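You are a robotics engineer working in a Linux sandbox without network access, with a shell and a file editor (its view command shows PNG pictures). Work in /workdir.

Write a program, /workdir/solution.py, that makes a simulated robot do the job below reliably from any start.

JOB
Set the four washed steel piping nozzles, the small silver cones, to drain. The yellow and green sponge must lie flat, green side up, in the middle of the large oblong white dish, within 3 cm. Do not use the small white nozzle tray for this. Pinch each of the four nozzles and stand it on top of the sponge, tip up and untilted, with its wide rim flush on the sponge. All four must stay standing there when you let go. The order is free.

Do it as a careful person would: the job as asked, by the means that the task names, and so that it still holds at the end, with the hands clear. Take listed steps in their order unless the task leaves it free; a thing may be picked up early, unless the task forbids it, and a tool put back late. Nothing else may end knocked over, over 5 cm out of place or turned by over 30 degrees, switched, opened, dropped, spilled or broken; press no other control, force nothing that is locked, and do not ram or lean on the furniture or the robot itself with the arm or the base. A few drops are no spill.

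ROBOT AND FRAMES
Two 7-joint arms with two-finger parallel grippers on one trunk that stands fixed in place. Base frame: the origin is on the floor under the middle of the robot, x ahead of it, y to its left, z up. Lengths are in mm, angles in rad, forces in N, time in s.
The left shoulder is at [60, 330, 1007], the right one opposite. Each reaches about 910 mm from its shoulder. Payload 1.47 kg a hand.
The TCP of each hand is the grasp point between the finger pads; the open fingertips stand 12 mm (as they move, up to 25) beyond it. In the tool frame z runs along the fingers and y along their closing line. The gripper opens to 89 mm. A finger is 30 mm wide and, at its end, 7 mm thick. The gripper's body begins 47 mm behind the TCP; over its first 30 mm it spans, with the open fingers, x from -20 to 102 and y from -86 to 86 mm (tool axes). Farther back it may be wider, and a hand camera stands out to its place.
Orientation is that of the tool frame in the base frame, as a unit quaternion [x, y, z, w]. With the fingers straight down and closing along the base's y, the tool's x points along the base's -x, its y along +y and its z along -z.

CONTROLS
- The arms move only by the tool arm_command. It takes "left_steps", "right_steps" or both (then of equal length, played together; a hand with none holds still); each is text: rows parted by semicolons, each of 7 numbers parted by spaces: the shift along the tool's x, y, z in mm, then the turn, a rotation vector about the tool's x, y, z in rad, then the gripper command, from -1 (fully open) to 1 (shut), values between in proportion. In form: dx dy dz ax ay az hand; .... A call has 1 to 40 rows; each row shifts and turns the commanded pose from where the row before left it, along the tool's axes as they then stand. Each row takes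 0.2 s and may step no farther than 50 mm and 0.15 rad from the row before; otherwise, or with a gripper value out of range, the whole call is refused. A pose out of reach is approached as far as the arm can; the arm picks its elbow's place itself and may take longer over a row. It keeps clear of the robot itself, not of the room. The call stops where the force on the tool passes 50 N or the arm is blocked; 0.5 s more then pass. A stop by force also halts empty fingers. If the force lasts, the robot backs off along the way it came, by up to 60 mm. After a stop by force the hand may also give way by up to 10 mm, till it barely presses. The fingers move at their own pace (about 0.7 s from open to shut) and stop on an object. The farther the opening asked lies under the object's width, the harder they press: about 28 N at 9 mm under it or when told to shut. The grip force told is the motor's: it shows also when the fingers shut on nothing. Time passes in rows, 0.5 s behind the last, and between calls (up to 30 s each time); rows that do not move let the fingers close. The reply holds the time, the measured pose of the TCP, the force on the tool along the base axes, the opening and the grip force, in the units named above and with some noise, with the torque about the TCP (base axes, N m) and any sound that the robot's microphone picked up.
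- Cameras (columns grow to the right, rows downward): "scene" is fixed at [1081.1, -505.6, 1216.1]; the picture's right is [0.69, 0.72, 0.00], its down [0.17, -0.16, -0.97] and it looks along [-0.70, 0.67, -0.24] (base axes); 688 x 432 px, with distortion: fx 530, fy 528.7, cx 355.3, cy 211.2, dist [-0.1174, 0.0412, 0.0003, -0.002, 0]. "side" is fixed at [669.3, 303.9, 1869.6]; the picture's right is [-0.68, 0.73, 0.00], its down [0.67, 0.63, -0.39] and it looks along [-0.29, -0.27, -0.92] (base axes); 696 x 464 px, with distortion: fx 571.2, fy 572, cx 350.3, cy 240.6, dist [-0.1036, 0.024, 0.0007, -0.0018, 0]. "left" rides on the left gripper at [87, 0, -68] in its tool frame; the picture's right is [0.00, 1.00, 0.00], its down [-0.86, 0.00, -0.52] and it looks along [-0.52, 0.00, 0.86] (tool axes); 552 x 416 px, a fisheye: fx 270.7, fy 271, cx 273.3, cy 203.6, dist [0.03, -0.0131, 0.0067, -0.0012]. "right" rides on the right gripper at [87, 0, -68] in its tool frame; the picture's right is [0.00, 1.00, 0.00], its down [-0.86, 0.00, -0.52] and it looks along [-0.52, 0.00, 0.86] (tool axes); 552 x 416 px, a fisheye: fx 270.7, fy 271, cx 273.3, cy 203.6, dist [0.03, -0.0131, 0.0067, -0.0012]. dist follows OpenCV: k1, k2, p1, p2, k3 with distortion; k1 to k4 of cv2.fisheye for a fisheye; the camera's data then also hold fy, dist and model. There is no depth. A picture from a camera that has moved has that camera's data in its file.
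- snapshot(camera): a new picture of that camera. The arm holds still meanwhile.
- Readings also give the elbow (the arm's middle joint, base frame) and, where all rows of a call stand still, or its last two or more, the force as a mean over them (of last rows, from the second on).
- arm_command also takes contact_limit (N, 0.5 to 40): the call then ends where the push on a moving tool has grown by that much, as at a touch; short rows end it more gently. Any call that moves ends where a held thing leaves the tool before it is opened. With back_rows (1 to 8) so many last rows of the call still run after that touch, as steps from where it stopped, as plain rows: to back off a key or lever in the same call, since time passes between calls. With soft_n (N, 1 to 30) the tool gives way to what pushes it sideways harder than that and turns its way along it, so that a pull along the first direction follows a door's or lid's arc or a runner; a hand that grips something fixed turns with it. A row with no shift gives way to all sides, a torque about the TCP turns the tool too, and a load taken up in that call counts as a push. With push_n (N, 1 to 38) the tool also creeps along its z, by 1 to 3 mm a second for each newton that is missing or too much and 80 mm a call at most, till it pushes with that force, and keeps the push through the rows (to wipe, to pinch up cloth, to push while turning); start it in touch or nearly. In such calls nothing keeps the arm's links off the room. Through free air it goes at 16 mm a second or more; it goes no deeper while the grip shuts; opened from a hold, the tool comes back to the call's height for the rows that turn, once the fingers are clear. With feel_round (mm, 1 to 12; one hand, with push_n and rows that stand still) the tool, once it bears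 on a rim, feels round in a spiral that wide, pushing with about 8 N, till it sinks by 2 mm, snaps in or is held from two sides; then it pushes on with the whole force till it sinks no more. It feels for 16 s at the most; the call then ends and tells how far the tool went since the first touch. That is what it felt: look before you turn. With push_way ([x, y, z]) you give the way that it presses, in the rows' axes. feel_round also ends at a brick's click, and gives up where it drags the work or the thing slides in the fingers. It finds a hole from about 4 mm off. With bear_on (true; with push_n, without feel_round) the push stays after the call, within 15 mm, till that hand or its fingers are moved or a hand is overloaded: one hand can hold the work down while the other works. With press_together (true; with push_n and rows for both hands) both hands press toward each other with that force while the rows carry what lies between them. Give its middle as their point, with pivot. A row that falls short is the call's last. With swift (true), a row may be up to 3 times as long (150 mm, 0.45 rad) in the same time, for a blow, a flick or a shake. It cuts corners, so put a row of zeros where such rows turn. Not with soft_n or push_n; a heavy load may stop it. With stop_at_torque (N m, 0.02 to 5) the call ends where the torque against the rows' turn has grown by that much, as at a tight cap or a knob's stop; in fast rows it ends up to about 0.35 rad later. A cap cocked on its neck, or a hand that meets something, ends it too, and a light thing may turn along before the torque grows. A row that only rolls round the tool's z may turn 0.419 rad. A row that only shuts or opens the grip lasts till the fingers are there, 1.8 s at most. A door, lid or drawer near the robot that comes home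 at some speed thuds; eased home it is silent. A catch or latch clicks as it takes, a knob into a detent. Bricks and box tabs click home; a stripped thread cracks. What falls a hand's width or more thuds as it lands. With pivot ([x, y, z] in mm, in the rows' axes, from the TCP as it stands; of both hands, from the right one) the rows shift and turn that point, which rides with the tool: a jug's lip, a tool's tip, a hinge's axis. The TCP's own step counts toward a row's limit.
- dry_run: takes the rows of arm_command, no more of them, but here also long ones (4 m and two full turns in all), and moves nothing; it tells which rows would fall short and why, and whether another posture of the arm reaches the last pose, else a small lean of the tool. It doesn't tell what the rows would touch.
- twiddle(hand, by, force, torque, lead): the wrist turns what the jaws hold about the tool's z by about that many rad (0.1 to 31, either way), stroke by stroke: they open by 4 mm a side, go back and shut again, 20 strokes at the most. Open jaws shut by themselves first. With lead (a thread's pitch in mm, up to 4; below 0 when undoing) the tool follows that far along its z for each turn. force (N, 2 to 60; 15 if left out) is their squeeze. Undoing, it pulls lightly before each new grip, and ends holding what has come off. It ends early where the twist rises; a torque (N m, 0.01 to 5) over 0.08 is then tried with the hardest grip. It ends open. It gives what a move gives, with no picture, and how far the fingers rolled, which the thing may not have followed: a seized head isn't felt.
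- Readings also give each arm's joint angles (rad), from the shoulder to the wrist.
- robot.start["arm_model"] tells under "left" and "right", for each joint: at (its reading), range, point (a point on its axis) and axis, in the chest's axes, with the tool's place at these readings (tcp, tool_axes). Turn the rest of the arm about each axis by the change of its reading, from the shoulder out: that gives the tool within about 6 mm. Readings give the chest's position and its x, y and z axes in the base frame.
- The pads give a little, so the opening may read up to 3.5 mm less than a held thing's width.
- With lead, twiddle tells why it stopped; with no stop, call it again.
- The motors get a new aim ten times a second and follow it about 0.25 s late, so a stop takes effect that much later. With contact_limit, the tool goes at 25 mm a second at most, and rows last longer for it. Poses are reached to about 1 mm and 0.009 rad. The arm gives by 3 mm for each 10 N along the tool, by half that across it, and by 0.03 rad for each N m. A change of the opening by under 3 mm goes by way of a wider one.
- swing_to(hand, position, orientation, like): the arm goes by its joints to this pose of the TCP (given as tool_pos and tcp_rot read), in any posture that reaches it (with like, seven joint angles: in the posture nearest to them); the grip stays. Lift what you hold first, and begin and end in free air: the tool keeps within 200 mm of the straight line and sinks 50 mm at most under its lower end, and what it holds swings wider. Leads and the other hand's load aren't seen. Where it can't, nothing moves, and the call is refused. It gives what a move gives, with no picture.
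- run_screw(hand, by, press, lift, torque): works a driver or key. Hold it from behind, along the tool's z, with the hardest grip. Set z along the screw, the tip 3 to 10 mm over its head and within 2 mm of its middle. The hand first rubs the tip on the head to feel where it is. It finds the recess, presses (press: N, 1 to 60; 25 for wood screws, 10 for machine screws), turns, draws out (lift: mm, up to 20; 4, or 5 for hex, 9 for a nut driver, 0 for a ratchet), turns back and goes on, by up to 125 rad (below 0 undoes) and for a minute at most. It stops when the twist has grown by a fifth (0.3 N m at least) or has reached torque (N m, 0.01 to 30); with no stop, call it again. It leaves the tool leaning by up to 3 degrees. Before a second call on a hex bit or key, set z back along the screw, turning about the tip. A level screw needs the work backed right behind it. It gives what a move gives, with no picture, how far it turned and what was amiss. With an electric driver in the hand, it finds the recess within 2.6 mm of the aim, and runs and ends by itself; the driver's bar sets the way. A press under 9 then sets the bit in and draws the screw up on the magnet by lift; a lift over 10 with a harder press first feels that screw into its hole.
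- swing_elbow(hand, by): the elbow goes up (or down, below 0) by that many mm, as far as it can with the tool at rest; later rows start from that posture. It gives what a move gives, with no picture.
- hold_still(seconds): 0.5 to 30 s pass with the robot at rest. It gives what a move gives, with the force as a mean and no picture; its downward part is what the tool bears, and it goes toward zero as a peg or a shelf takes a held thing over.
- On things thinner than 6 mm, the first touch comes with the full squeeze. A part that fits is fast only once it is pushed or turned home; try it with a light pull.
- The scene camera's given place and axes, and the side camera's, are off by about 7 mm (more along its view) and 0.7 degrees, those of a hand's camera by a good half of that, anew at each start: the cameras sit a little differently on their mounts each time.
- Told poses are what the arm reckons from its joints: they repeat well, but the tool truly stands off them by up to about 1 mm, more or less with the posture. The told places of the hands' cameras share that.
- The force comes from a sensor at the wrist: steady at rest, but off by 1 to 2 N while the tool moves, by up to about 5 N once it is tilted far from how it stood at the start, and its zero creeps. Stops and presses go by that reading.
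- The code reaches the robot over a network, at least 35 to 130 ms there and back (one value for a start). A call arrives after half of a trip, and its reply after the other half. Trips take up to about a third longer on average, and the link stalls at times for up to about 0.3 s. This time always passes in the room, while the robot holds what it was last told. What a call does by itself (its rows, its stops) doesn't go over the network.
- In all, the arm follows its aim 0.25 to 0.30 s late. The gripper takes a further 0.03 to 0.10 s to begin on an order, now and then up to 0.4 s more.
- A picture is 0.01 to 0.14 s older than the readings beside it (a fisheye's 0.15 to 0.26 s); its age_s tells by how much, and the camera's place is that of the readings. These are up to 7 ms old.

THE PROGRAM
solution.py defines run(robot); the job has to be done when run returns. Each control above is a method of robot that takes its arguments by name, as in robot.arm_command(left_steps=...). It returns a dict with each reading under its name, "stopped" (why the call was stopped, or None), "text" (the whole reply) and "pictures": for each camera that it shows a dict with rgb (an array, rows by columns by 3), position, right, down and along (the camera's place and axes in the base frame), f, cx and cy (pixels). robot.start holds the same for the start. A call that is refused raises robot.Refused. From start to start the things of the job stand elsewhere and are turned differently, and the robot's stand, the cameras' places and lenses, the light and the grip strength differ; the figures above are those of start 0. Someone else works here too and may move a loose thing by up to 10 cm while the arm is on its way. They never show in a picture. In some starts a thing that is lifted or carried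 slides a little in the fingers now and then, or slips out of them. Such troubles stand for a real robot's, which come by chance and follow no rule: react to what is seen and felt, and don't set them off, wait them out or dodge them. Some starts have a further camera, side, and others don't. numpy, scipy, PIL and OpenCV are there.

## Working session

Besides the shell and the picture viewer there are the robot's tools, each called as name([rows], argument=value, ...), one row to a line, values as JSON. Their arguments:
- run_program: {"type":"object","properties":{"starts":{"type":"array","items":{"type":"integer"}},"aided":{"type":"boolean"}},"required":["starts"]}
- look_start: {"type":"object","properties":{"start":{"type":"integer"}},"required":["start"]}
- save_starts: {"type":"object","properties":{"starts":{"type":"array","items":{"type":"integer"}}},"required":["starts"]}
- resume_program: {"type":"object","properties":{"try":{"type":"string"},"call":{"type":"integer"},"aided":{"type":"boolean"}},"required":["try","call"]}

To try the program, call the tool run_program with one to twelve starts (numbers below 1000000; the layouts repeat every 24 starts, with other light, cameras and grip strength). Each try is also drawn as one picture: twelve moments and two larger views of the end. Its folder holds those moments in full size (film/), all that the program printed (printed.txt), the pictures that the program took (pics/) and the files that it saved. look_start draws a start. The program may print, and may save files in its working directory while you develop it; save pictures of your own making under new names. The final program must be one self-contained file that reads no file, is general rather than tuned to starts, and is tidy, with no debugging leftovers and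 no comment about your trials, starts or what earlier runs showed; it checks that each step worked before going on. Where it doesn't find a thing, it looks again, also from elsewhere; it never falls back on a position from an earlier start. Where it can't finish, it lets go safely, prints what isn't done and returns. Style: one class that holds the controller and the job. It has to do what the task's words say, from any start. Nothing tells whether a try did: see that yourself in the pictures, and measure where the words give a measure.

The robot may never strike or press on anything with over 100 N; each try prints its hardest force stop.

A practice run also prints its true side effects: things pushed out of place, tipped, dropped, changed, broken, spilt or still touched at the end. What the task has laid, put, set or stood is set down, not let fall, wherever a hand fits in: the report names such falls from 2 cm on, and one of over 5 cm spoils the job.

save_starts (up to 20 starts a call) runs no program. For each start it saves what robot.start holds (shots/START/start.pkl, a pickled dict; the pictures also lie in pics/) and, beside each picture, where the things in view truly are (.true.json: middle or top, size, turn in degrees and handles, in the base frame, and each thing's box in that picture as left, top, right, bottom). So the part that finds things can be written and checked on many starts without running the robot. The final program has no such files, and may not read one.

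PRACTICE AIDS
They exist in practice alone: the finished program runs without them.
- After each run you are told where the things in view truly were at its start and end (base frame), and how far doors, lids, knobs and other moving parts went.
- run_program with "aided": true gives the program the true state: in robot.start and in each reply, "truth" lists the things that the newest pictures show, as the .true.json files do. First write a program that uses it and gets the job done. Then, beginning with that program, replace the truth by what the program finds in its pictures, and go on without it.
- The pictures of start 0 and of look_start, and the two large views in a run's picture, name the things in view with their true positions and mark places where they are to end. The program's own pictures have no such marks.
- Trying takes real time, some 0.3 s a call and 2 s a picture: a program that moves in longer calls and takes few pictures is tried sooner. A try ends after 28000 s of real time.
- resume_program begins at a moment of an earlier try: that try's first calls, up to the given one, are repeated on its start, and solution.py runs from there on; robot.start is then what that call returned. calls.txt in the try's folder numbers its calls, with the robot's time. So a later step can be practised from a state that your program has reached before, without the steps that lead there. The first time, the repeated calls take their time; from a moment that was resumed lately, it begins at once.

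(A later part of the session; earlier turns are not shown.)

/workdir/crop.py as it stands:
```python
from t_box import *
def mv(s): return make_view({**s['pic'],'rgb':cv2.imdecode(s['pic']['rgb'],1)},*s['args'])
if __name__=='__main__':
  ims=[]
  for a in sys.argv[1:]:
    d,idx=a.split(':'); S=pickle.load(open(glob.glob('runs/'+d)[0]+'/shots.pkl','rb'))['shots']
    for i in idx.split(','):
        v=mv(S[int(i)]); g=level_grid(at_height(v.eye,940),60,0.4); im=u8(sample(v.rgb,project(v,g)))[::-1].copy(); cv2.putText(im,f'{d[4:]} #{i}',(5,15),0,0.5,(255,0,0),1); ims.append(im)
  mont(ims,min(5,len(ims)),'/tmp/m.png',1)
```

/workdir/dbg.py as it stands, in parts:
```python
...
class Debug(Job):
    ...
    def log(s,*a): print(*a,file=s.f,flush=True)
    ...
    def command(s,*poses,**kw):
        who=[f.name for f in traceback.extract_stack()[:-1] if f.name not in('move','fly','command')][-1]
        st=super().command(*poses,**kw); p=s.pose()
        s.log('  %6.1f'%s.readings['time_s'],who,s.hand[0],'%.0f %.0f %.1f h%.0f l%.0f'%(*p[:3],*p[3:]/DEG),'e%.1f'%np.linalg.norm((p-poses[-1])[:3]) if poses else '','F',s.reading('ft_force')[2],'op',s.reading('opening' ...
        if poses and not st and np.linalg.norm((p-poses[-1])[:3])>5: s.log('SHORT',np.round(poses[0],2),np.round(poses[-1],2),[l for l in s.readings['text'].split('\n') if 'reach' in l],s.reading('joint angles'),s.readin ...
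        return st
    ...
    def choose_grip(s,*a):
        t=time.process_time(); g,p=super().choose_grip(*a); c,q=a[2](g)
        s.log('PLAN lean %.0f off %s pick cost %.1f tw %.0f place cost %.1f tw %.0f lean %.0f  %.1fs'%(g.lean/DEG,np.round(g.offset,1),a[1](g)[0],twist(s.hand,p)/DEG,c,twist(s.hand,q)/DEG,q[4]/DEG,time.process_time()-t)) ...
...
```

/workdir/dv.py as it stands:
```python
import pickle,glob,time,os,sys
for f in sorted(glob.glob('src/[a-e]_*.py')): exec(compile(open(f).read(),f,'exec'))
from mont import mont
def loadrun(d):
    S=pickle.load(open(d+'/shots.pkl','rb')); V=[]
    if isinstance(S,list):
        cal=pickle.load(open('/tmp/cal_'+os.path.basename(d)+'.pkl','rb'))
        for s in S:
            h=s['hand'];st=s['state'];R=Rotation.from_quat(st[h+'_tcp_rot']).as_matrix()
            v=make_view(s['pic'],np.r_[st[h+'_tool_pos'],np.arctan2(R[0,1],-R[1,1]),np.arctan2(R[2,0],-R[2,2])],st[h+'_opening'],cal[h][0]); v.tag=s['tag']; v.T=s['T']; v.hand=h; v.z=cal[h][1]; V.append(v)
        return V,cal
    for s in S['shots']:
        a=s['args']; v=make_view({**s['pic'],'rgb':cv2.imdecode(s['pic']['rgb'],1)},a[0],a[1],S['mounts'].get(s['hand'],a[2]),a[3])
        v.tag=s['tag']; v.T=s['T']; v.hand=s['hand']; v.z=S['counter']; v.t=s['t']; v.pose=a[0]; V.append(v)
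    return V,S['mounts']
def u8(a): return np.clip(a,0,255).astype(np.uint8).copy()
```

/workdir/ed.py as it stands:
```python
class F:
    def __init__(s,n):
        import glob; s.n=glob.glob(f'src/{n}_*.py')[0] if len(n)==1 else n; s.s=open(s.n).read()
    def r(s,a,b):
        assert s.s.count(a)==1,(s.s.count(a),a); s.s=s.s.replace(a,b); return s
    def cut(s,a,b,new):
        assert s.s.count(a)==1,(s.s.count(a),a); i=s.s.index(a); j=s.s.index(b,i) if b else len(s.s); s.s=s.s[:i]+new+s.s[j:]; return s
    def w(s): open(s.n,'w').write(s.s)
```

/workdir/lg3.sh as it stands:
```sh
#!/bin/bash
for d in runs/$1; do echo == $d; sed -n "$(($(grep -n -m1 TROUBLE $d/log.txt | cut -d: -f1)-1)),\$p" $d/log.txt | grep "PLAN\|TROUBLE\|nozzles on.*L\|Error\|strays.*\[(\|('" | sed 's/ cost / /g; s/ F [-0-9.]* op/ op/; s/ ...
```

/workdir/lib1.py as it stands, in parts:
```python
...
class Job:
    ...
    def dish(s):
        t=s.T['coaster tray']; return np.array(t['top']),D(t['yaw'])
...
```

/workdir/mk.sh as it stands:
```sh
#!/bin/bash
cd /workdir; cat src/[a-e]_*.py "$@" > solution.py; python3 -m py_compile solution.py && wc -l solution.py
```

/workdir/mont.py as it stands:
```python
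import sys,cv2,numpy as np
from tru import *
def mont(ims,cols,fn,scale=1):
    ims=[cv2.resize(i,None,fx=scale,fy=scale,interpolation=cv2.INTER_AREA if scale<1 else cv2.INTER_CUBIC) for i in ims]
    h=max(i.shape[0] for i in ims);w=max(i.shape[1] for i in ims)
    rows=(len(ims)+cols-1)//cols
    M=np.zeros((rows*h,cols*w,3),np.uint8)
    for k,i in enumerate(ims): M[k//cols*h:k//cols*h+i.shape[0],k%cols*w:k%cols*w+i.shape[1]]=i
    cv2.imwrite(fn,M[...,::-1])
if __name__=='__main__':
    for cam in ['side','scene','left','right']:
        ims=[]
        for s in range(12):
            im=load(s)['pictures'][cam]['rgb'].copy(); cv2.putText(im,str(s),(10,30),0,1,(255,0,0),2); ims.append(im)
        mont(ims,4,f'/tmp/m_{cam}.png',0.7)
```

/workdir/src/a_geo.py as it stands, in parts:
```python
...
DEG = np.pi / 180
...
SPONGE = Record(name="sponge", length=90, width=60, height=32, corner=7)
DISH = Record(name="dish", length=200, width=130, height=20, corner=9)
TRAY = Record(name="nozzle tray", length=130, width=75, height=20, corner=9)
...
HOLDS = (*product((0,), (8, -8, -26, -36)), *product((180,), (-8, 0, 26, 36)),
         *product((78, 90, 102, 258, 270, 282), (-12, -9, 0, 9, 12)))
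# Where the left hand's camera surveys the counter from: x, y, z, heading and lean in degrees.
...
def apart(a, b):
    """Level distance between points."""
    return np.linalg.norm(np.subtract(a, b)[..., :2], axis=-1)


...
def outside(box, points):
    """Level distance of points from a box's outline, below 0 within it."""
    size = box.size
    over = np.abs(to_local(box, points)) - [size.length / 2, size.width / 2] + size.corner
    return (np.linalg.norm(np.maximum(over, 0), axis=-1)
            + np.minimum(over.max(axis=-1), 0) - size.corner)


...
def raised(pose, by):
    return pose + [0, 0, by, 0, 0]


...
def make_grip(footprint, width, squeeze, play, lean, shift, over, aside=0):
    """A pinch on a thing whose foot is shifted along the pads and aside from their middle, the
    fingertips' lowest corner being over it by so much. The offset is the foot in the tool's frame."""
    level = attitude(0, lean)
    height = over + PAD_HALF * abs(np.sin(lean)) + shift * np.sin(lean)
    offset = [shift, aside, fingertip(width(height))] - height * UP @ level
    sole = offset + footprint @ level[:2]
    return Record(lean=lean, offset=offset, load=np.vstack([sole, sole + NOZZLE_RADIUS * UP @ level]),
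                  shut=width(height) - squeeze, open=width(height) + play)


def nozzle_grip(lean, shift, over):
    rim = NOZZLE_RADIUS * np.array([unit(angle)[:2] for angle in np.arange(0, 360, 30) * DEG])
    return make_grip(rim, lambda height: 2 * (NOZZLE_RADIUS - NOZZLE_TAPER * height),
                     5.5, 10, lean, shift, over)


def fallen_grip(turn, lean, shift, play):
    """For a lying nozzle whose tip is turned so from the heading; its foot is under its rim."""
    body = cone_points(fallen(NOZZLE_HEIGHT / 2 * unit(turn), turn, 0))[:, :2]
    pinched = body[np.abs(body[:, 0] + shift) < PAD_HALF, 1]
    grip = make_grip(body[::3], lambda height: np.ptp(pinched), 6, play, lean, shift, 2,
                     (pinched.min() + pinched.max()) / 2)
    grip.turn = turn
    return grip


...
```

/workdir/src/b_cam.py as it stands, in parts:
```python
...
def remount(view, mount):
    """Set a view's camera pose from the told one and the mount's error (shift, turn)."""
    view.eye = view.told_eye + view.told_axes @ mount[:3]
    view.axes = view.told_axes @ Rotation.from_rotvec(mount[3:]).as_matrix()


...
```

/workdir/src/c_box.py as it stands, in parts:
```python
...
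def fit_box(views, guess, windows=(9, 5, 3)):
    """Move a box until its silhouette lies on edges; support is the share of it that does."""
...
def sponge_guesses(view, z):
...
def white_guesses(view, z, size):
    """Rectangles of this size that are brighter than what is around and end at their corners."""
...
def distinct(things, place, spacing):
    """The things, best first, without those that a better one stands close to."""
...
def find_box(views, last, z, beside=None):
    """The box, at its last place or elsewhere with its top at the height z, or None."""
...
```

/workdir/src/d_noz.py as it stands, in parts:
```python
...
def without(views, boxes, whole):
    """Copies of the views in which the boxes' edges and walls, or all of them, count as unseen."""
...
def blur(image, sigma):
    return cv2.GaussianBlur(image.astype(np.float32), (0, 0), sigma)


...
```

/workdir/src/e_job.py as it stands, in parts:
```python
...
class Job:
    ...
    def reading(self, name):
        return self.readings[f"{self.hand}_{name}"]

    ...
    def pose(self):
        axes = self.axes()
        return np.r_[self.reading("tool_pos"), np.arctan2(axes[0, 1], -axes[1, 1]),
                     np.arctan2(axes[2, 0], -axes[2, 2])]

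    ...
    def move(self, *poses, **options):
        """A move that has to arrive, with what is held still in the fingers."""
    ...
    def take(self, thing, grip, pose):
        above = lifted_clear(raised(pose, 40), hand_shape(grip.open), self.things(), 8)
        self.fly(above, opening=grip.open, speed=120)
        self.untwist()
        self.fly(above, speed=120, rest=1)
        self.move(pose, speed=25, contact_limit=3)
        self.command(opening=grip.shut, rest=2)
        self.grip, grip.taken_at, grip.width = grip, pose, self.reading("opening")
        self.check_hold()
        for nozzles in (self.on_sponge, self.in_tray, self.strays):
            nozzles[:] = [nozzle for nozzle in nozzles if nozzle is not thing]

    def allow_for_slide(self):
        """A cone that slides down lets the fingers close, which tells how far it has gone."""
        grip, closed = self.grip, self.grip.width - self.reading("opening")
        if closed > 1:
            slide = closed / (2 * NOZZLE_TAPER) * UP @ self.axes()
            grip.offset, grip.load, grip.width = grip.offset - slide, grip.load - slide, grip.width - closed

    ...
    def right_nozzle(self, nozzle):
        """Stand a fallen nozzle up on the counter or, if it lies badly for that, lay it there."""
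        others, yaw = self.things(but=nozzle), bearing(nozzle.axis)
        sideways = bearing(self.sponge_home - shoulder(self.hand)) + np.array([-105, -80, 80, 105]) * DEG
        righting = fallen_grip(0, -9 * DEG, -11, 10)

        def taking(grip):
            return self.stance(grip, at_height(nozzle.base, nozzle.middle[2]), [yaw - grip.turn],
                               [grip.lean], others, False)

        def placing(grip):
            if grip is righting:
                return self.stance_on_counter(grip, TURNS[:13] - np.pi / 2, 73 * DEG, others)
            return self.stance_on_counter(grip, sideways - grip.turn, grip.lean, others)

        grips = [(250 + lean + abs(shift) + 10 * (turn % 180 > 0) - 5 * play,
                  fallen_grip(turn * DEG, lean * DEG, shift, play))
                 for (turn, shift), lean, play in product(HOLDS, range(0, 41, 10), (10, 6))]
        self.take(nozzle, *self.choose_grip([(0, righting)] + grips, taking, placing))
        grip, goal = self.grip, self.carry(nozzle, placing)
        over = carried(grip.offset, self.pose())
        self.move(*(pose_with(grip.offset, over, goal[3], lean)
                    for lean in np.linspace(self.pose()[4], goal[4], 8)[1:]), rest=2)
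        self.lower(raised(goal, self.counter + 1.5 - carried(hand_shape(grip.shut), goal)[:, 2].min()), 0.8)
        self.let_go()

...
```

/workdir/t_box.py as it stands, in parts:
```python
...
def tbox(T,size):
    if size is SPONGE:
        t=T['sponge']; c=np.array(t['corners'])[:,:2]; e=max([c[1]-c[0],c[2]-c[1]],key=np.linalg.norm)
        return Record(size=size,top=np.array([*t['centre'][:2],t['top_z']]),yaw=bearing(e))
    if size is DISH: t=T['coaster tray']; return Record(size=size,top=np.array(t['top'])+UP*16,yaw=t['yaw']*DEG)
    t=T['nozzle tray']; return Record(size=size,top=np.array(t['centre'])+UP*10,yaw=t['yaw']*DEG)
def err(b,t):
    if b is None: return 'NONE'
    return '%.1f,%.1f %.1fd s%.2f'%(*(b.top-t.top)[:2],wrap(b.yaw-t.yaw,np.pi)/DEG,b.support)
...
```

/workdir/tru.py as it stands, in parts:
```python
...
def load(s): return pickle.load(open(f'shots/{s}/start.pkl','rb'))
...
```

```bash
cd /workdir && python3 - <<'E'
from ed import F
a=F('a')
a.r("5.5, 10, lean, shift, over)","11, 10, lean, shift, over)")
a.r("shut=width(height) - squeeze,","shut=max(0, width(height) - squeeze),")
a.r("(-12, -9, 0, 9, 12)))","(-8, 0, 8)))")
a.r("np.ptp(pinched), 6, play, lean, shift, 2,","np.ptp(pinched), 9, play, lean, shift, 1,")
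a.r("    grip.turn = turn\n","    grip.turn, grip.cover = turn, len(pinched) / len(body)\n").w()
e=F('e')
e.r('''        self.move(pose, speed=25, contact_limit=3)
        self.command(opening=grip.shut''','''        if self.command(pose, speed=25, contact_limit=3):
            self.command(raised(self.pose(), 1))
        if np.linalg.norm((self.pose() - pose)[:3]) > 5:
            raise RuntimeError("the fingers did not get down beside the thing")
        self.command(opening=grip.shut''')
e.r("        righting = fallen_grip(0, -9 * DEG, -11, 10)\n","").r("            if grip is righting:","            if grip.lean < 0:")
e.cut("        grips = [(250 + lean + abs(shift)","        grip, goal = self.grip, self.carry",'''        righting = [(-play, fallen_grip(0, -9 * DEG, -11, play)) for play in (18, 10)]
        shifting = [(320 + lean - 60 * grip.cover + 300 / play, grip)
                    for (turn, shift), lean, play in product(HOLDS, range(0, 41, 10), (18, 10, 6))
                    for grip in [fallen_grip(turn * DEG, lean * DEG, shift, play)]]
        self.take(nozzle, *self.choose_grip(righting + shifting, taking, placing))
''').r("320 + lean - 60 * grip.cover + 300 / play","320 + lean - 60 * grip.cover + 300 / play + 30 * (turn % 180 > 0)").w()
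E
./mk.sh dbg.py; python3 - <<'E'
import os; os.chdir('/workdir')
from dv import *
print([round(nozzle_grip(l*DEG,s,o).shut,1) for l in (6,30,46) for s in (4,) for o in (5,9,19)], [round(fallen_grip(t*DEG,0,s,6).shut,1) for t,s in HOLDS])
E
```

```text
1233 solution.py
[np.float64(6.7), np.float64(5.0), np.float64(0.8), np.float64(3.5), np.float64(1.8), 0, np.float64(1.8), np.float64(0.1), 0] [np.float64(11.6), np.float64(11.6), np.float64(5.9), np.float64(0.2), np.float64(11.6), np.float64(11.6), np.float64(5.9), np.float64(0.2), np.float64(27.4), np.float64(27.4), np.float64(27.4), np.float64(27.0), np.float64(27.0), np.float64(27.0), np.float64(27.4), np.float64(27.4), np.float64(27.4), np.float64(27.4), np.float64(27.4), np.float64(27.4), np.float64(27.0), np.float64(27.0), np.float64(27.0), np.float64(27.4), np.float64(27.4), np.float64(27.4)]
```

```bash
cd /workdir && python3 - <<'E'
from ed import F
a=F('a')
if "LEAST_OPENING" not in a.s:
    a.r("shut=max(0, width(height) - squeeze),","shut=max(LEAST_OPENING, width(height) - squeeze),").r("OPEN = 89\n","OPEN = 89\nLEAST_OPENING = 2.5  # fingers that do not meet show a grip force only when they hold something\n").w()
E
./mk.sh dbg.py
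```

```text
1234 solution.py
```

run_program(starts=[3,5,13,18,19,50,59,69], aided=true)

```text
start 3: the program ran to its end; ended at 245 s after 144 calls; force stops 0; side effects: none; picture: runs/026_start3/film.png
truly, at the start (base frame, mm): sponge middle [530.0, -71.0, 926.0]; coaster tray top [653.0, 116.0, 914.0], turned 68.0 degrees; star nozzle middle [561.0, -252.0, 931.0], turned 135.0 degrees; round nozzle middle [540.0, -231.0, 931.0], turned 135.0 degrees; leaf nozzle middle [519.0, -209.0, 931.0], turned 135.0 degrees; fluted nozzle middle [498.0, -188.0, 931.0], turned 135.0 degrees; white dish middle [653.0, 116.0, 920.0], turned 68.0 degrees; tumbler middle [790.0, 12.0, 956.0], turned 135.0 degrees; nozzle tray middle [530.0, -220.0, 920.0], turned 135.0 degrees; top kitchen unit drawer middle [612.0, -10.0, 788.0], slid to 0.0 (shut 0.0, open 475.0)
truly, at the end (base frame, mm): sponge middle [642.0, 107.0, 930.0]; coaster tray top [653.0, 116.0, 914.0], turned 68.0 degrees; star nozzle middle [630.0, 77.0, 963.0], turned -111.0 degrees; round nozzle middle [626.0, 111.0, 963.0], turned 175.0 degrees; leaf nozzle middle [657.0, 101.0, 963.0], turned -141.0 degrees; fluted nozzle middle [655.0, 133.0, 963.0], turned -142.0 degrees
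truly, parts that move: top kitchen unit drawer slides from 0 (shut) to 475 (open) mm: 0 at the start, 0 to 0 on the way, 0 at the end; second kitchen unit drawer slides from 0 (shut) to 475 (open) mm: 0 at the start, 0 to 0 on the way, 0 at the end
The four nozzles drain on the sponge.

start 5: the program ran to its end; ended at 227 s after 135 calls; force stops 0; side effects: none; picture: runs/026_start5/film.png
truly, at the start (base frame, mm): sponge middle [327.0, 33.0, 926.0]; coaster tray top [649.0, 239.0, 914.0], turned 15.0 degrees; star nozzle middle [624.0, -118.0, 931.0], turned 135.0 degrees; round nozzle middle [603.0, -97.0, 931.0], turned 135.0 degrees; leaf nozzle middle [582.0, -76.0, 931.0], turned 135.0 degrees; fluted nozzle middle [561.0, -54.0, 931.0], turned 135.0 degrees; nozzle tray middle [593.0, -86.0, 920.0], turned 135.0 degrees; white dish middle [649.0, 239.0, 920.0], turned 15.0 degrees
truly, at the end (base frame, mm): sponge middle [648.0, 239.0, 930.0]; coaster tray top [649.0, 239.0, 914.0], turned 15.0 degrees; star nozzle middle [619.0, 232.0, 963.0], turned -163.0 degrees; round nozzle middle [652.0, 224.0, 963.0], turned -104.0 degrees; leaf nozzle middle [642.0, 253.0, 963.0], turned 165.0 degrees; fluted nozzle middle [677.0, 245.0, 963.0], turned 166.0 degrees
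truly, parts that move: top kitchen unit drawer slides from 0 (shut) to 475 (open) mm: 0 at the start, 0 to 0 on the way, 0 at the end; second kitchen unit drawer slides from 0 (shut) to 475 (open) mm: 0 at the start, 0 to 0 on the way, 0 at the end
The four nozzles drain on the sponge.

start 13: the program ran to its end; ended at 253 s after 152 calls; force stops 0; side effects: none; picture: runs/026_start13/film.png
truly, at the start (base frame, mm): sponge middle [575.0, 86.0, 926.0]; coaster tray top [582.0, 317.0, 914.0], turned -72.0 degrees; star nozzle middle [569.0, -60.0, 931.0], turned 135.0 degrees; round nozzle middle [548.0, -39.0, 931.0], turned 135.0 degrees; leaf nozzle middle [527.0, -18.0, 931.0], turned 135.0 degrees; fluted nozzle middle [506.0, 4.0, 931.0], turned 135.0 degrees; nozzle tray middle [537.0, -28.0, 920.0], turned 135.0 degrees; white dish middle [582.0, 317.0, 920.0], turned -72.0 degrees
truly, at the end (base frame, mm): sponge middle [583.0, 318.0, 930.0]; coaster tray top [582.0, 317.0, 914.0], turned -72.0 degrees; star nozzle middle [593.0, 306.0, 963.0], turned 142.0 degrees; round nozzle middle [558.0, 303.0, 963.0], turned -145.0 degrees; leaf nozzle middle [573.0, 331.0, 963.0], turned -176.0 degrees; fluted nozzle middle [609.0, 333.0, 963.0], turned -176.0 degrees
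truly, parts that move: top kitchen unit drawer slides from 0 (shut) to 475 (open) mm: 0 at the start, 0 to 0 on the way, 0 at the end; second kitchen unit drawer slides from 0 (shut) to 475 (open) mm: 0 at the start, 0 to 0 on the way, 0 at the end; third kitchen unit drawer slides from 0 (shut) to 475 (open) mm: 0 at the start, 0 to 0 on the way, 0 at the end
Looking again, as nothing is between the fingers.
The four nozzles drain on the sponge.

start 18: the program ran to its end; ended at 252 s after 144 calls; force stops 0; side effects: none; picture: runs/026_start18/film.png
truly, at the start (base frame, mm): sponge middle [434.0, -37.0, 926.0]; coaster tray top [595.0, 165.0, 914.0], turned 75.0 degrees; star nozzle middle [667.0, -146.0, 931.0], turned 135.0 degrees; round nozzle middle [646.0, -125.0, 931.0], turned 135.0 degrees; leaf nozzle middle [624.0, -104.0, 931.0], turned 135.0 degrees; fluted nozzle middle [603.0, -83.0, 931.0], turned 135.0 degrees; nozzle tray middle [635.0, -115.0, 920.0], turned 135.0 degrees; white dish middle [595.0, 165.0, 920.0], turned 75.0 degrees
truly, at the end (base frame, mm): sponge middle [589.0, 159.0, 930.0]; coaster tray top [595.0, 165.0, 914.0], turned 75.0 degrees; star nozzle middle [580.0, 132.0, 963.0], turned -121.0 degrees; round nozzle middle [574.0, 164.0, 963.0], turned -165.0 degrees; leaf nozzle middle [605.0, 157.0, 963.0], turned -118.0 degrees; fluted nozzle middle [598.0, 187.0, 963.0], turned -136.0 degrees
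truly, parts that move: top kitchen unit drawer slides from 0 (shut) to 475 (open) mm: 0 at the start, 0 to 0 on the way, 0 at the end; second kitchen unit drawer slides from 0 (shut) to 475 (open) mm: 0 at the start, 0 to 0 on the way, 0 at the end
The four nozzles drain on the sponge.

start 19: the program ran to its end; ended at 383 s after 228 calls; force stops 0; side effects: none; picture: runs/026_start19/film.png
truly, at the start (base frame, mm): sponge middle [453.0, 15.0, 926.0]; coaster tray top [617.0, 274.0, 914.0], turned -168.0 degrees; star nozzle middle [603.0, -94.0, 931.0], turned 135.0 degrees; round nozzle middle [582.0, -73.0, 931.0], turned 135.0 degrees; leaf nozzle middle [561.0, -52.0, 931.0], turned 135.0 degrees; fluted nozzle middle [540.0, -30.0, 931.0], turned 135.0 degrees; nozzle tray middle [571.0, -62.0, 920.0], turned 135.0 degrees; white dish middle [617.0, 274.0, 920.0], turned -168.0 degrees
truly, at the end (base frame, mm): sponge middle [617.0, 275.0, 930.0]; coaster tray top [617.0, 275.0, 914.0], turned -169.0 degrees; star nozzle middle [588.0, 265.0, 963.0], turned -85.0 degrees; round nozzle middle [624.0, 261.0, 963.0], turned -96.0 degrees; leaf nozzle middle [610.0, 291.0, 963.0], turned 172.0 degrees; fluted nozzle middle [646.0, 285.0, 963.0], turned 174.0 degrees
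truly, parts that move: top kitchen unit drawer slides from 0 (shut) to 475 (open) mm: 0 at the start, 0 to 0 on the way, 0 at the end; second kitchen unit drawer slides from 0 (shut) to 475 (open) mm: 0 at the start, 0 to 0 on the way, 0 at the end; third kitchen unit drawer slides from 0 (shut) to 475 (open) mm: 0 at the start, 0 to 0 on the way, 0 at the end
Looking again, as nothing is between the fingers.
Looking again, as nothing is between the fingers.
The four nozzles drain on the sponge.

start 50: the program ran to its end; ended at 255 s after 146 calls; force stops 0; side effects: none; picture: runs/026_start50/film.png
truly, at the start (base frame, mm): sponge middle [505.0, -132.0, 926.0]; coaster tray top [574.0, 181.0, 914.0], turned -147.0 degrees; star nozzle middle [713.0, -100.0, 931.0], turned 135.0 degrees; round nozzle middle [692.0, -79.0, 931.0], turned 135.0 degrees; leaf nozzle middle [670.0, -58.0, 931.0], turned 135.0 degrees; fluted nozzle middle [649.0, -37.0, 931.0], turned 135.0 degrees; white dish middle [574.0, 181.0, 920.0], turned -147.0 degrees; nozzle tray middle [681.0, -69.0, 920.0], turned 135.0 degrees
truly, at the end (base frame, mm): sponge middle [568.0, 176.0, 930.0]; coaster tray top [574.0, 181.0, 914.0], turned -147.0 degrees; star nozzle middle [560.0, 147.0, 963.0], turned -117.0 degrees; round nozzle middle [553.0, 179.0, 963.0], turned -163.0 degrees; leaf nozzle middle [584.0, 175.0, 963.0], turned -117.0 degrees; fluted nozzle middle [576.0, 206.0, 963.0], turned -134.0 degrees
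truly, parts that move: top kitchen unit drawer slides from 0 (shut) to 475 (open) mm: 0 at the start, 0 to 0 on the way, 0 at the end; second kitchen unit drawer slides from 0 (shut) to 475 (open) mm: 0 at the start, 0 to 0 on the way, 0 at the end
The four nozzles drain on the sponge.

start 59: the program ran to its end; ended at 215 s after 133 calls; force stops 0; side effects: none; picture: runs/026_start59/film.png
truly, at the start (base frame, mm): sponge middle [408.0, 128.0, 926.0]; coaster tray top [695.0, -101.0, 916.0], turned -61.0 degrees; star nozzle middle [544.0, -198.0, 931.0], turned 135.0 degrees; round nozzle middle [523.0, -177.0, 931.0], turned 135.0 degrees; leaf nozzle middle [502.0, -156.0, 931.0], turned 135.0 degrees; fluted nozzle middle [481.0, -134.0, 931.0], turned 135.0 degrees; nozzle tray middle [513.0, -166.0, 920.0], turned 135.0 degrees; white dish middle [695.0, -101.0, 922.0], turned -61.0 degrees
truly, at the end (base frame, mm): sponge middle [680.0, -90.0, 932.0]; coaster tray top [695.0, -101.0, 916.0], turned -61.0 degrees; star nozzle middle [649.0, -86.0, 964.0], turned 163.0 degrees; round nozzle middle [679.0, -72.0, 964.0], turned 133.0 degrees; leaf nozzle middle [683.0, -105.0, 965.0], turned 163.0 degrees; fluted nozzle middle [713.0, -92.0, 965.0], turned 148.0 degrees
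truly, parts that move: top kitchen unit drawer slides from 0 (shut) to 475 (open) mm: 0 at the start, 0 to 0 on the way, 0 at the end; second kitchen unit drawer slides from 0 (shut) to 475 (open) mm: 0 at the start, 0 to 0 on the way, 0 at the end
The four nozzles drain on the sponge.

start 69: the program ran to its end; ended at 252 s after 146 calls; force stops 0; side effects: none; picture: runs/026_start69/film.png
truly, at the start (base frame, mm): sponge middle [529.0, 143.0, 926.0]; coaster tray top [733.0, -72.0, 914.0], turned 138.0 degrees; star nozzle middle [641.0, -173.0, 931.0], turned 135.0 degrees; round nozzle middle [619.0, -151.0, 931.0], turned 135.0 degrees; leaf nozzle middle [598.0, -130.0, 931.0], turned 135.0 degrees; fluted nozzle middle [577.0, -109.0, 931.0], turned 135.0 degrees; nozzle tray middle [609.0, -141.0, 920.0], turned 135.0 degrees
truly, at the end (base frame, mm): sponge middle [726.0, -74.0, 930.0]; coaster tray top [733.0, -72.0, 914.0], turned 138.0 degrees; star nozzle middle [717.0, -102.0, 963.0], turned -117.0 degrees; round nozzle middle [710.0, -72.0, 963.0], turned -177.0 degrees; leaf nozzle middle [741.0, -75.0, 963.0], turned -131.0 degrees; fluted nozzle middle [735.0, -44.0, 963.0], turned -162.0 degrees
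truly, parts that move: top kitchen unit drawer slides from 0 (shut) to 475 (open) mm: 0 at the start, 0 to 0 on the way, 0 at the end; second kitchen unit drawer slides from 0 (shut) to 475 (open) mm: 0 at the start, 0 to 0 on the way, 0 at the end
The four nozzles drain on the sponge.
```

```bash
cd /workdir && cat > st.py <<'E'
import re,glob,sys
for f in sorted(sum([glob.glob('runs/'+a+'/log.txt') for a in sys.argv[1:]],[])):
    L=open(f).read().split('PLAN')[1:]; out=[]
    for b in L:
        ops=[(m[1],float(m[2]),float(m[3]),m[4]) for m in re.finditer(r' [\d.]+ (take|carry|lower|let_go) [lr] .*? op ([\d.]+) ([\d.]+) J(.*)',b)]
        tk=[o for o in ops if o[0]=='take']; ca=[o for o in ops if o[0] in('carry','lower')]
        if not tk or not ca: continue
        held=re.findall(r"\('(\w\w)[\w ]*', \[-?\d+, -?\d+, (\d+)\], (\w+)\)",' '.join(o[3] for o in ca))
        nm=held[0][0] if held else '?'; held=[h for h in held if h[0]==nm]
        out.append('%s %.0fN d%.1f z%s t%s%s%s'%(nm,tk[-1][2],tk[-1][1]-ca[-1][1],held[-1][1][1:] if held else '',held[-1][2][:2] if held else '','T'*any(o[0]=='lower' and 'stopped' in o[3] for o in ca),' DROP'*(ca[-1][2]<.7)))
    print(f.split('/')[1][9:],' | '.join(o for o in out if not o.startswith('sp') or 'DROP' in o or not re.search('z3[0-2]',o)))
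E
python3 st.py '026*'; ./lg3.sh 026_start19 150 14
```

```text
13 fl 28N d0.0 z63 t0 | le 25N d0.0 z63 t1 | ? 24N d9.6 z t DROP | st 28N d0.6 z64 t0 | ro 24N d0.0 z64 t0
18 fl 28N d0.0 z69 t8T | le 28N d0.4 z64 t4 | ro 28N d0.0 z66 t4T | st 26N d0.0 z64 t1
19 fl 22N d1.2 z63 t0T | le 21N d0.0 z65 t0 | ro 20N d6.3 z60 t11T | st 21N d10.7 z27 t0 DROP | st 21N d10.4 z27 t0 DROP | st 19N d0.0 z65 t1T
3 fl 28N d0.0 z65 t12 | le 28N d0.0 z64 t4 | ro 28N d0.0 z65 t3 | st 28N d0.0 z64 t4
5 fl 24N d0.0 z64 t0 | le 24N d0.0 z64 t0 | ro 19N d0.8 z63 t0T | st 25N d0.4 z63 t1
50 fl 27N d0.0 z64 t8 | le 28N d0.0 z65 t4 | ro 26N d0.0 z64 t4 | st 28N d0.0 z64 t1
59 fl 28N d0.0 z66 t12 | le 28N d0.0 z66 t12 | ro 24N d0.0 z65 t4 | st 28N d0.0 z64 t0
69 fl 28N d0.8 z63 t8 | le 28N d0.0 z65 t4T | ro 26N d0.0 z64 t0 | st 28N d0.0 z64 t1T
== runs/026_start19
 215.7 carry l 592 86 978.0 h-20 l6 e169.9 op 6.5 0.0 the held ('star noz', [593, 89, 927], 0)
TROUBLE nothing is between the fingers
 strays #50 [592. 86.] (225, 125) [([592, 87, 911.7], 'U', 0.77)]
 strays #54 [593. 87.] (185, 50) [([593, 86, 911.7], 'U', 0.82)]
PLAN lean 6 off [ 3.3 0. 31.9] pick 0.0 tw -6 place 1.0 tw 36 lean 6 0.2s
 269.7 carry l 586 213 983.8 h-9 l6 e41.7 op 6.8 0.0 the held ('star noz', [601, 176, 927], 0)
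TROUBLE nothing is between the fingers
 strays #64 [586. 213.] (225, 125) [([602, 171, 911.7], 'U', 0.76)]
 strays #68 [603. 172.] (185, 50) [([600, 175, 911.7], 'U', 0.83)]
PLAN lean 6 off [-0.7 0. 31.5] pick 2.7 tw -59 place 1.5 tw 35 lean 6 0.2s
 319.2 take l 602 178 943.0 h-75 l6 op 18.0 21.3 ('star noz', [603, 177, 927], 0)
 326.7 carry l 589 258 996.4 h27 l6 e1.4 op 11.2 9.2 ('sponge', [617, 275, 930], None) ('star noz', [588, 258, 963], 3) ('round no', [624, 261, 963], 
 328.3 lower l 589 257 993.7 h27 l6 e9.9 op 11.2 9.2 the force ('star noz', [589, 257, 961], 3)
 329.7 let_go l 589 258 992.8 h27 l6 op 27.5 0.0 ('star noz', [590, 257, 963], 0)
```

```bash
cd /workdir && python3 - <<'E'
from ed import F
a=F('a')
a.r("shut=max(LEAST_OPENING, width(height) - squeeze), open=width(height) + play)","shut=shut, open=width(height) + play)").r("LEAST_OPENING = 2.5  # fingers that do not meet show a grip force only when they hold something\n","")
a.r("def make_grip(footprint, width, squeeze, play,","def make_grip(footprint, width, shut, play,").r("11, 10, lean, shift, over)","0, 10, lean, shift, over)").r("np.ptp(pinched), 9, play, lean, shift, 1,\n                     (pinched","np.ptp(pinched), max(0, np.ptp(pinched) - 10), play, lean, shift, 1,\n                     (pinched").r("SPONGE.width, 8, 20,","SPONGE.width, SPONGE.width - 10, 20,").w()
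e=F('e')
e.r('''if self.grip and self.reading("gripper_force") < 0.7:''','''if self.grip and (self.reading("gripper_force") < 0.7 or self.reading("opening") < 1.2):''')
e.r('''which tells how far it has gone."""''','''which tells how far it went; returns whether it did."""''').r("grip.load - slide, grip.width - closed\n","grip.load - slide, grip.width - closed\n        return closed > 1\n")
e.r('''            self.allow_for_slide()
            if not stopped and np''','''            if not self.allow_for_slide() and not stopped and np''').w()
E
./mk.sh dbg.py; cat > /tmp/q.py <<'E'
import sys; sys.path.insert(0,'/workdir')
from crop import *
S=pickle.load(open('runs/025_start54/shots.pkl','rb')); V=[mv(s) for s in S['shots'][:5]]; T=S['shots'][4]['T']
for v in V: remount(v,S['mounts']['left'])
t=tbox(T,TRAY); print('true',err(fit_box(V,t),t),[err(fit_box([v],t),t) for v in V])
for v in V: print([(np.round(g.top[:2]),round(g.score,2),err(fit_box(V,g),t)) for g in white_guesses(v,929,TRAY)])
mont([cv2.resize(u8(v.rgb),None,fx=.6,fy=.6) for v in V],3,'/tmp/m.png',1)
E
python3 /tmp/q.py
```

```text
1233 solution.py
true 0.9,1.3 0.1d s0.79 ['7.2,-4.7 0.1d s0.94', '1.2,1.3 0.1d s0.85', '7.9,-5.6 0.2d s0.84', '8.5,-6.8 0.1d s0.81', '0.0,0.0 0.0d s0.00']
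[(array([ 618., -139.]), np.float32(0.93), '-36.8,2.0 89.1d s0.36'), (array([157., 262.]), np.float32(0.9), '-509.4,418.4 9.9d s0.17')]
[(array([830., 250.]), np.float32(1.18), '169.7,391.5 6.6d s0.52'), (array([748., 144.]), np.float32(1.11), '92.8,293.0 7.0d s0.60')]
[(array([214., 291.]), np.float32(1.14), '-459.2,439.4 30.0d s0.13'), (array([760., 158.]), np.float32(1.01), '101.6,304.3 6.9d s0.36')]
[(array([ 202., -198.]), np.float32(1.18), '-446.2,-46.1 74.3d s0.00'), (array([746., 141.]), np.float32(1.09), '92.8,293.0 6.9d s0.60')]
[(array([225., 216.]), np.float32(1.01), '-422.8,364.6 14.7d s0.00'), (array([237., 232.]), np.float32(0.99), '-430.2,386.3 -11.7d s0.00')]
```

View /tmp/m.png

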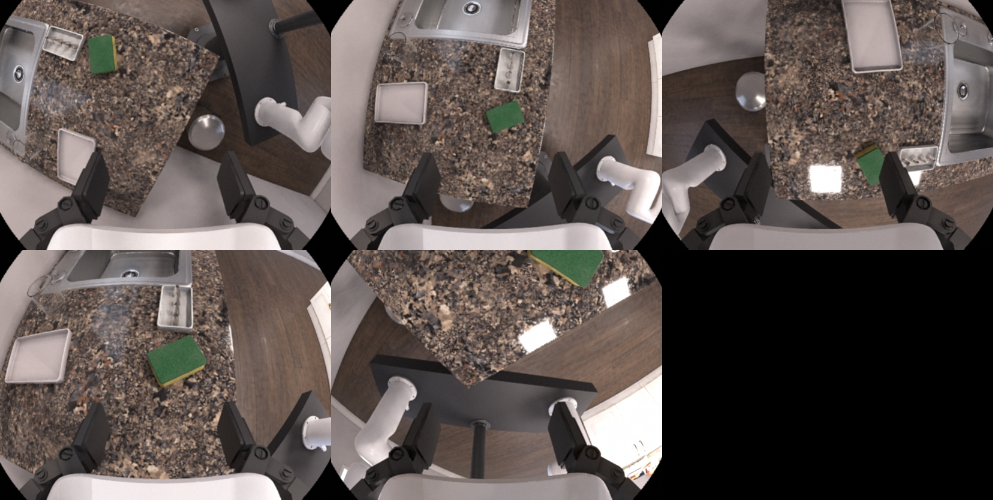

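```bash
cd /workdir && python3 - <<'E'
from ed import F
d=F('d'); i=d.s.index("def without("); j=d.s.index("def blur("); w=d.s[i:j]; d.s=d.s[:i]+d.s[j:]; d.w()
c=F('c')
c.r("def find_box(",w+"def find_box(")
c.cut("def find_box(","def sponge_stays",'''def find_box(views, last, z, others):
    """The box, at its last place or elsewhere beside the others with its top at the height z, or None."""
    fits = [] if last.top is None else [fit_box(views, last)]
    if not fits or fits[0].support < 0.8:
        for view in without(views, others, True):
            guesses = sponge_guesses(view, z) if last.size is SPONGE else white_guesses(view, z, last.size)
            fits += [fit_box(views, guess) for guess in guesses]
    fits = [box for box in fits if box.support > 0.55 and all(outside(other, box.top) > 0 for other in others)]
    return max(fits, key=lambda box: box.support, default=None)


''').r('distinct(found, "top", 10)[:2]','distinct(found, "top", 10)[:3]').w()
F('e').r("        found = find_box(views, box, self.counter + box.size.height, self.dish if box is self.tray else None)\n",'''        others = [self.dish] if box is self.tray and self.dish.top is not None else []
        found = find_box(views, box, self.counter + box.size.height, others)
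''').w()
E
grep "nozzles on nozzle" runs/025_start54/log.txt | head -3; cat > t11.py <<'E'
from crop import *
for d in sorted(sum([glob.glob('runs/'+a) for a in sys.argv[1:]],[])):
    S=pickle.load(open(d+'/shots.pkl','rb')); out=[]
    for h in S['mounts']:
        ss=[s for s in S['shots'] if s['tag']=='survey' and s['hand']==h][:5]; V=[mv(s) for s in ss]; T=S['shots'][S['shots'].index(ss[0])+9]['T'] if 0 else {**S['shots'][-1]['T'],**ss[-1]['T']}
        for v in V: remount(v,S['mounts'][h])
        di=find_box(V,Record(size=DISH,top=None),930,[]); tr=find_box(V,Record(size=TRAY,top=None),930,[di] if di else [])
        out.append(h[0]+' '+' '.join('NONE' if b is None else '%.0f/%.2f'%(apart(b.top,tbox(T,b.size).top),b.support) for b in (di,tr)))
    print(d[14:],*out,end=' ; ',flush=True)
E
timeout 570 python3 t11.py '025*' '023*'
```

```text
   nozzles on nozzle tray [[-15.1, 0.1], [44.8, 0.2], [14.4, 0.2], [-45.1, 0.1]]
   nozzles on nozzle tray [[-15.1, -0.0], [44.9, 0.1], [14.5, 0.1], [-45.0, -0.2]]
   nozzles on nozzle tray [[-15.1, -0.1], [14.4, 0.1], [44.6, 0.2]]
10 l 1/0.96 1/0.86 r 1/0.96 1/0.94 ; 12 l 2/0.95 2/0.96 ; 13 l 1/0.96 1/0.95 ; 14 l 1/0.96 2/0.85 ; 15 l 1/0.92 2/0.92 ; 16 l 3/0.91 2/0.94 r 1/0.94 1/0.98 ; 17 l 1/0.93 2/0.95 ; 2 l 2/0.91 2/0.97 r 0/0.93 0/1.00 ; 3 l 1/0.93 2/0.92 r 0/0.94 1/0.88 ; 5 l 2/0.94 2/0.98 ; 7 l 1/0.91 1/0.94 ; 9 l 1/0.99 1/0.87 ; 18 l 2/0.91 2/0.96 r 2/0.99 1/1.00 ; 19 l 1/0.89 2/0.86 ; 2 l 2/0.91 2/0.93 r 1/0.96 1/1.00 ; 22 l 0/0.92 1/0.93 ; 23 l 3/0.84 3/0.94 ; 48 l 3/0.82 3/0.94 ; 49 l 1/0.91 1/0.87 r 1/0.99 1/0.94 ; 50 l 1/0.89 1/0.97 r 1/0.90 1/0.98 ; 54 l 1/0.85 2/0.79 r 1/0.84 1/0.86 ; 59 l 1/0.72 2/0.86 ; 68 l 2/0.70 1/0.95 ; 69 l 2/0.91 1/0.92 r 1/0.91 1/0.95 ; 
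```

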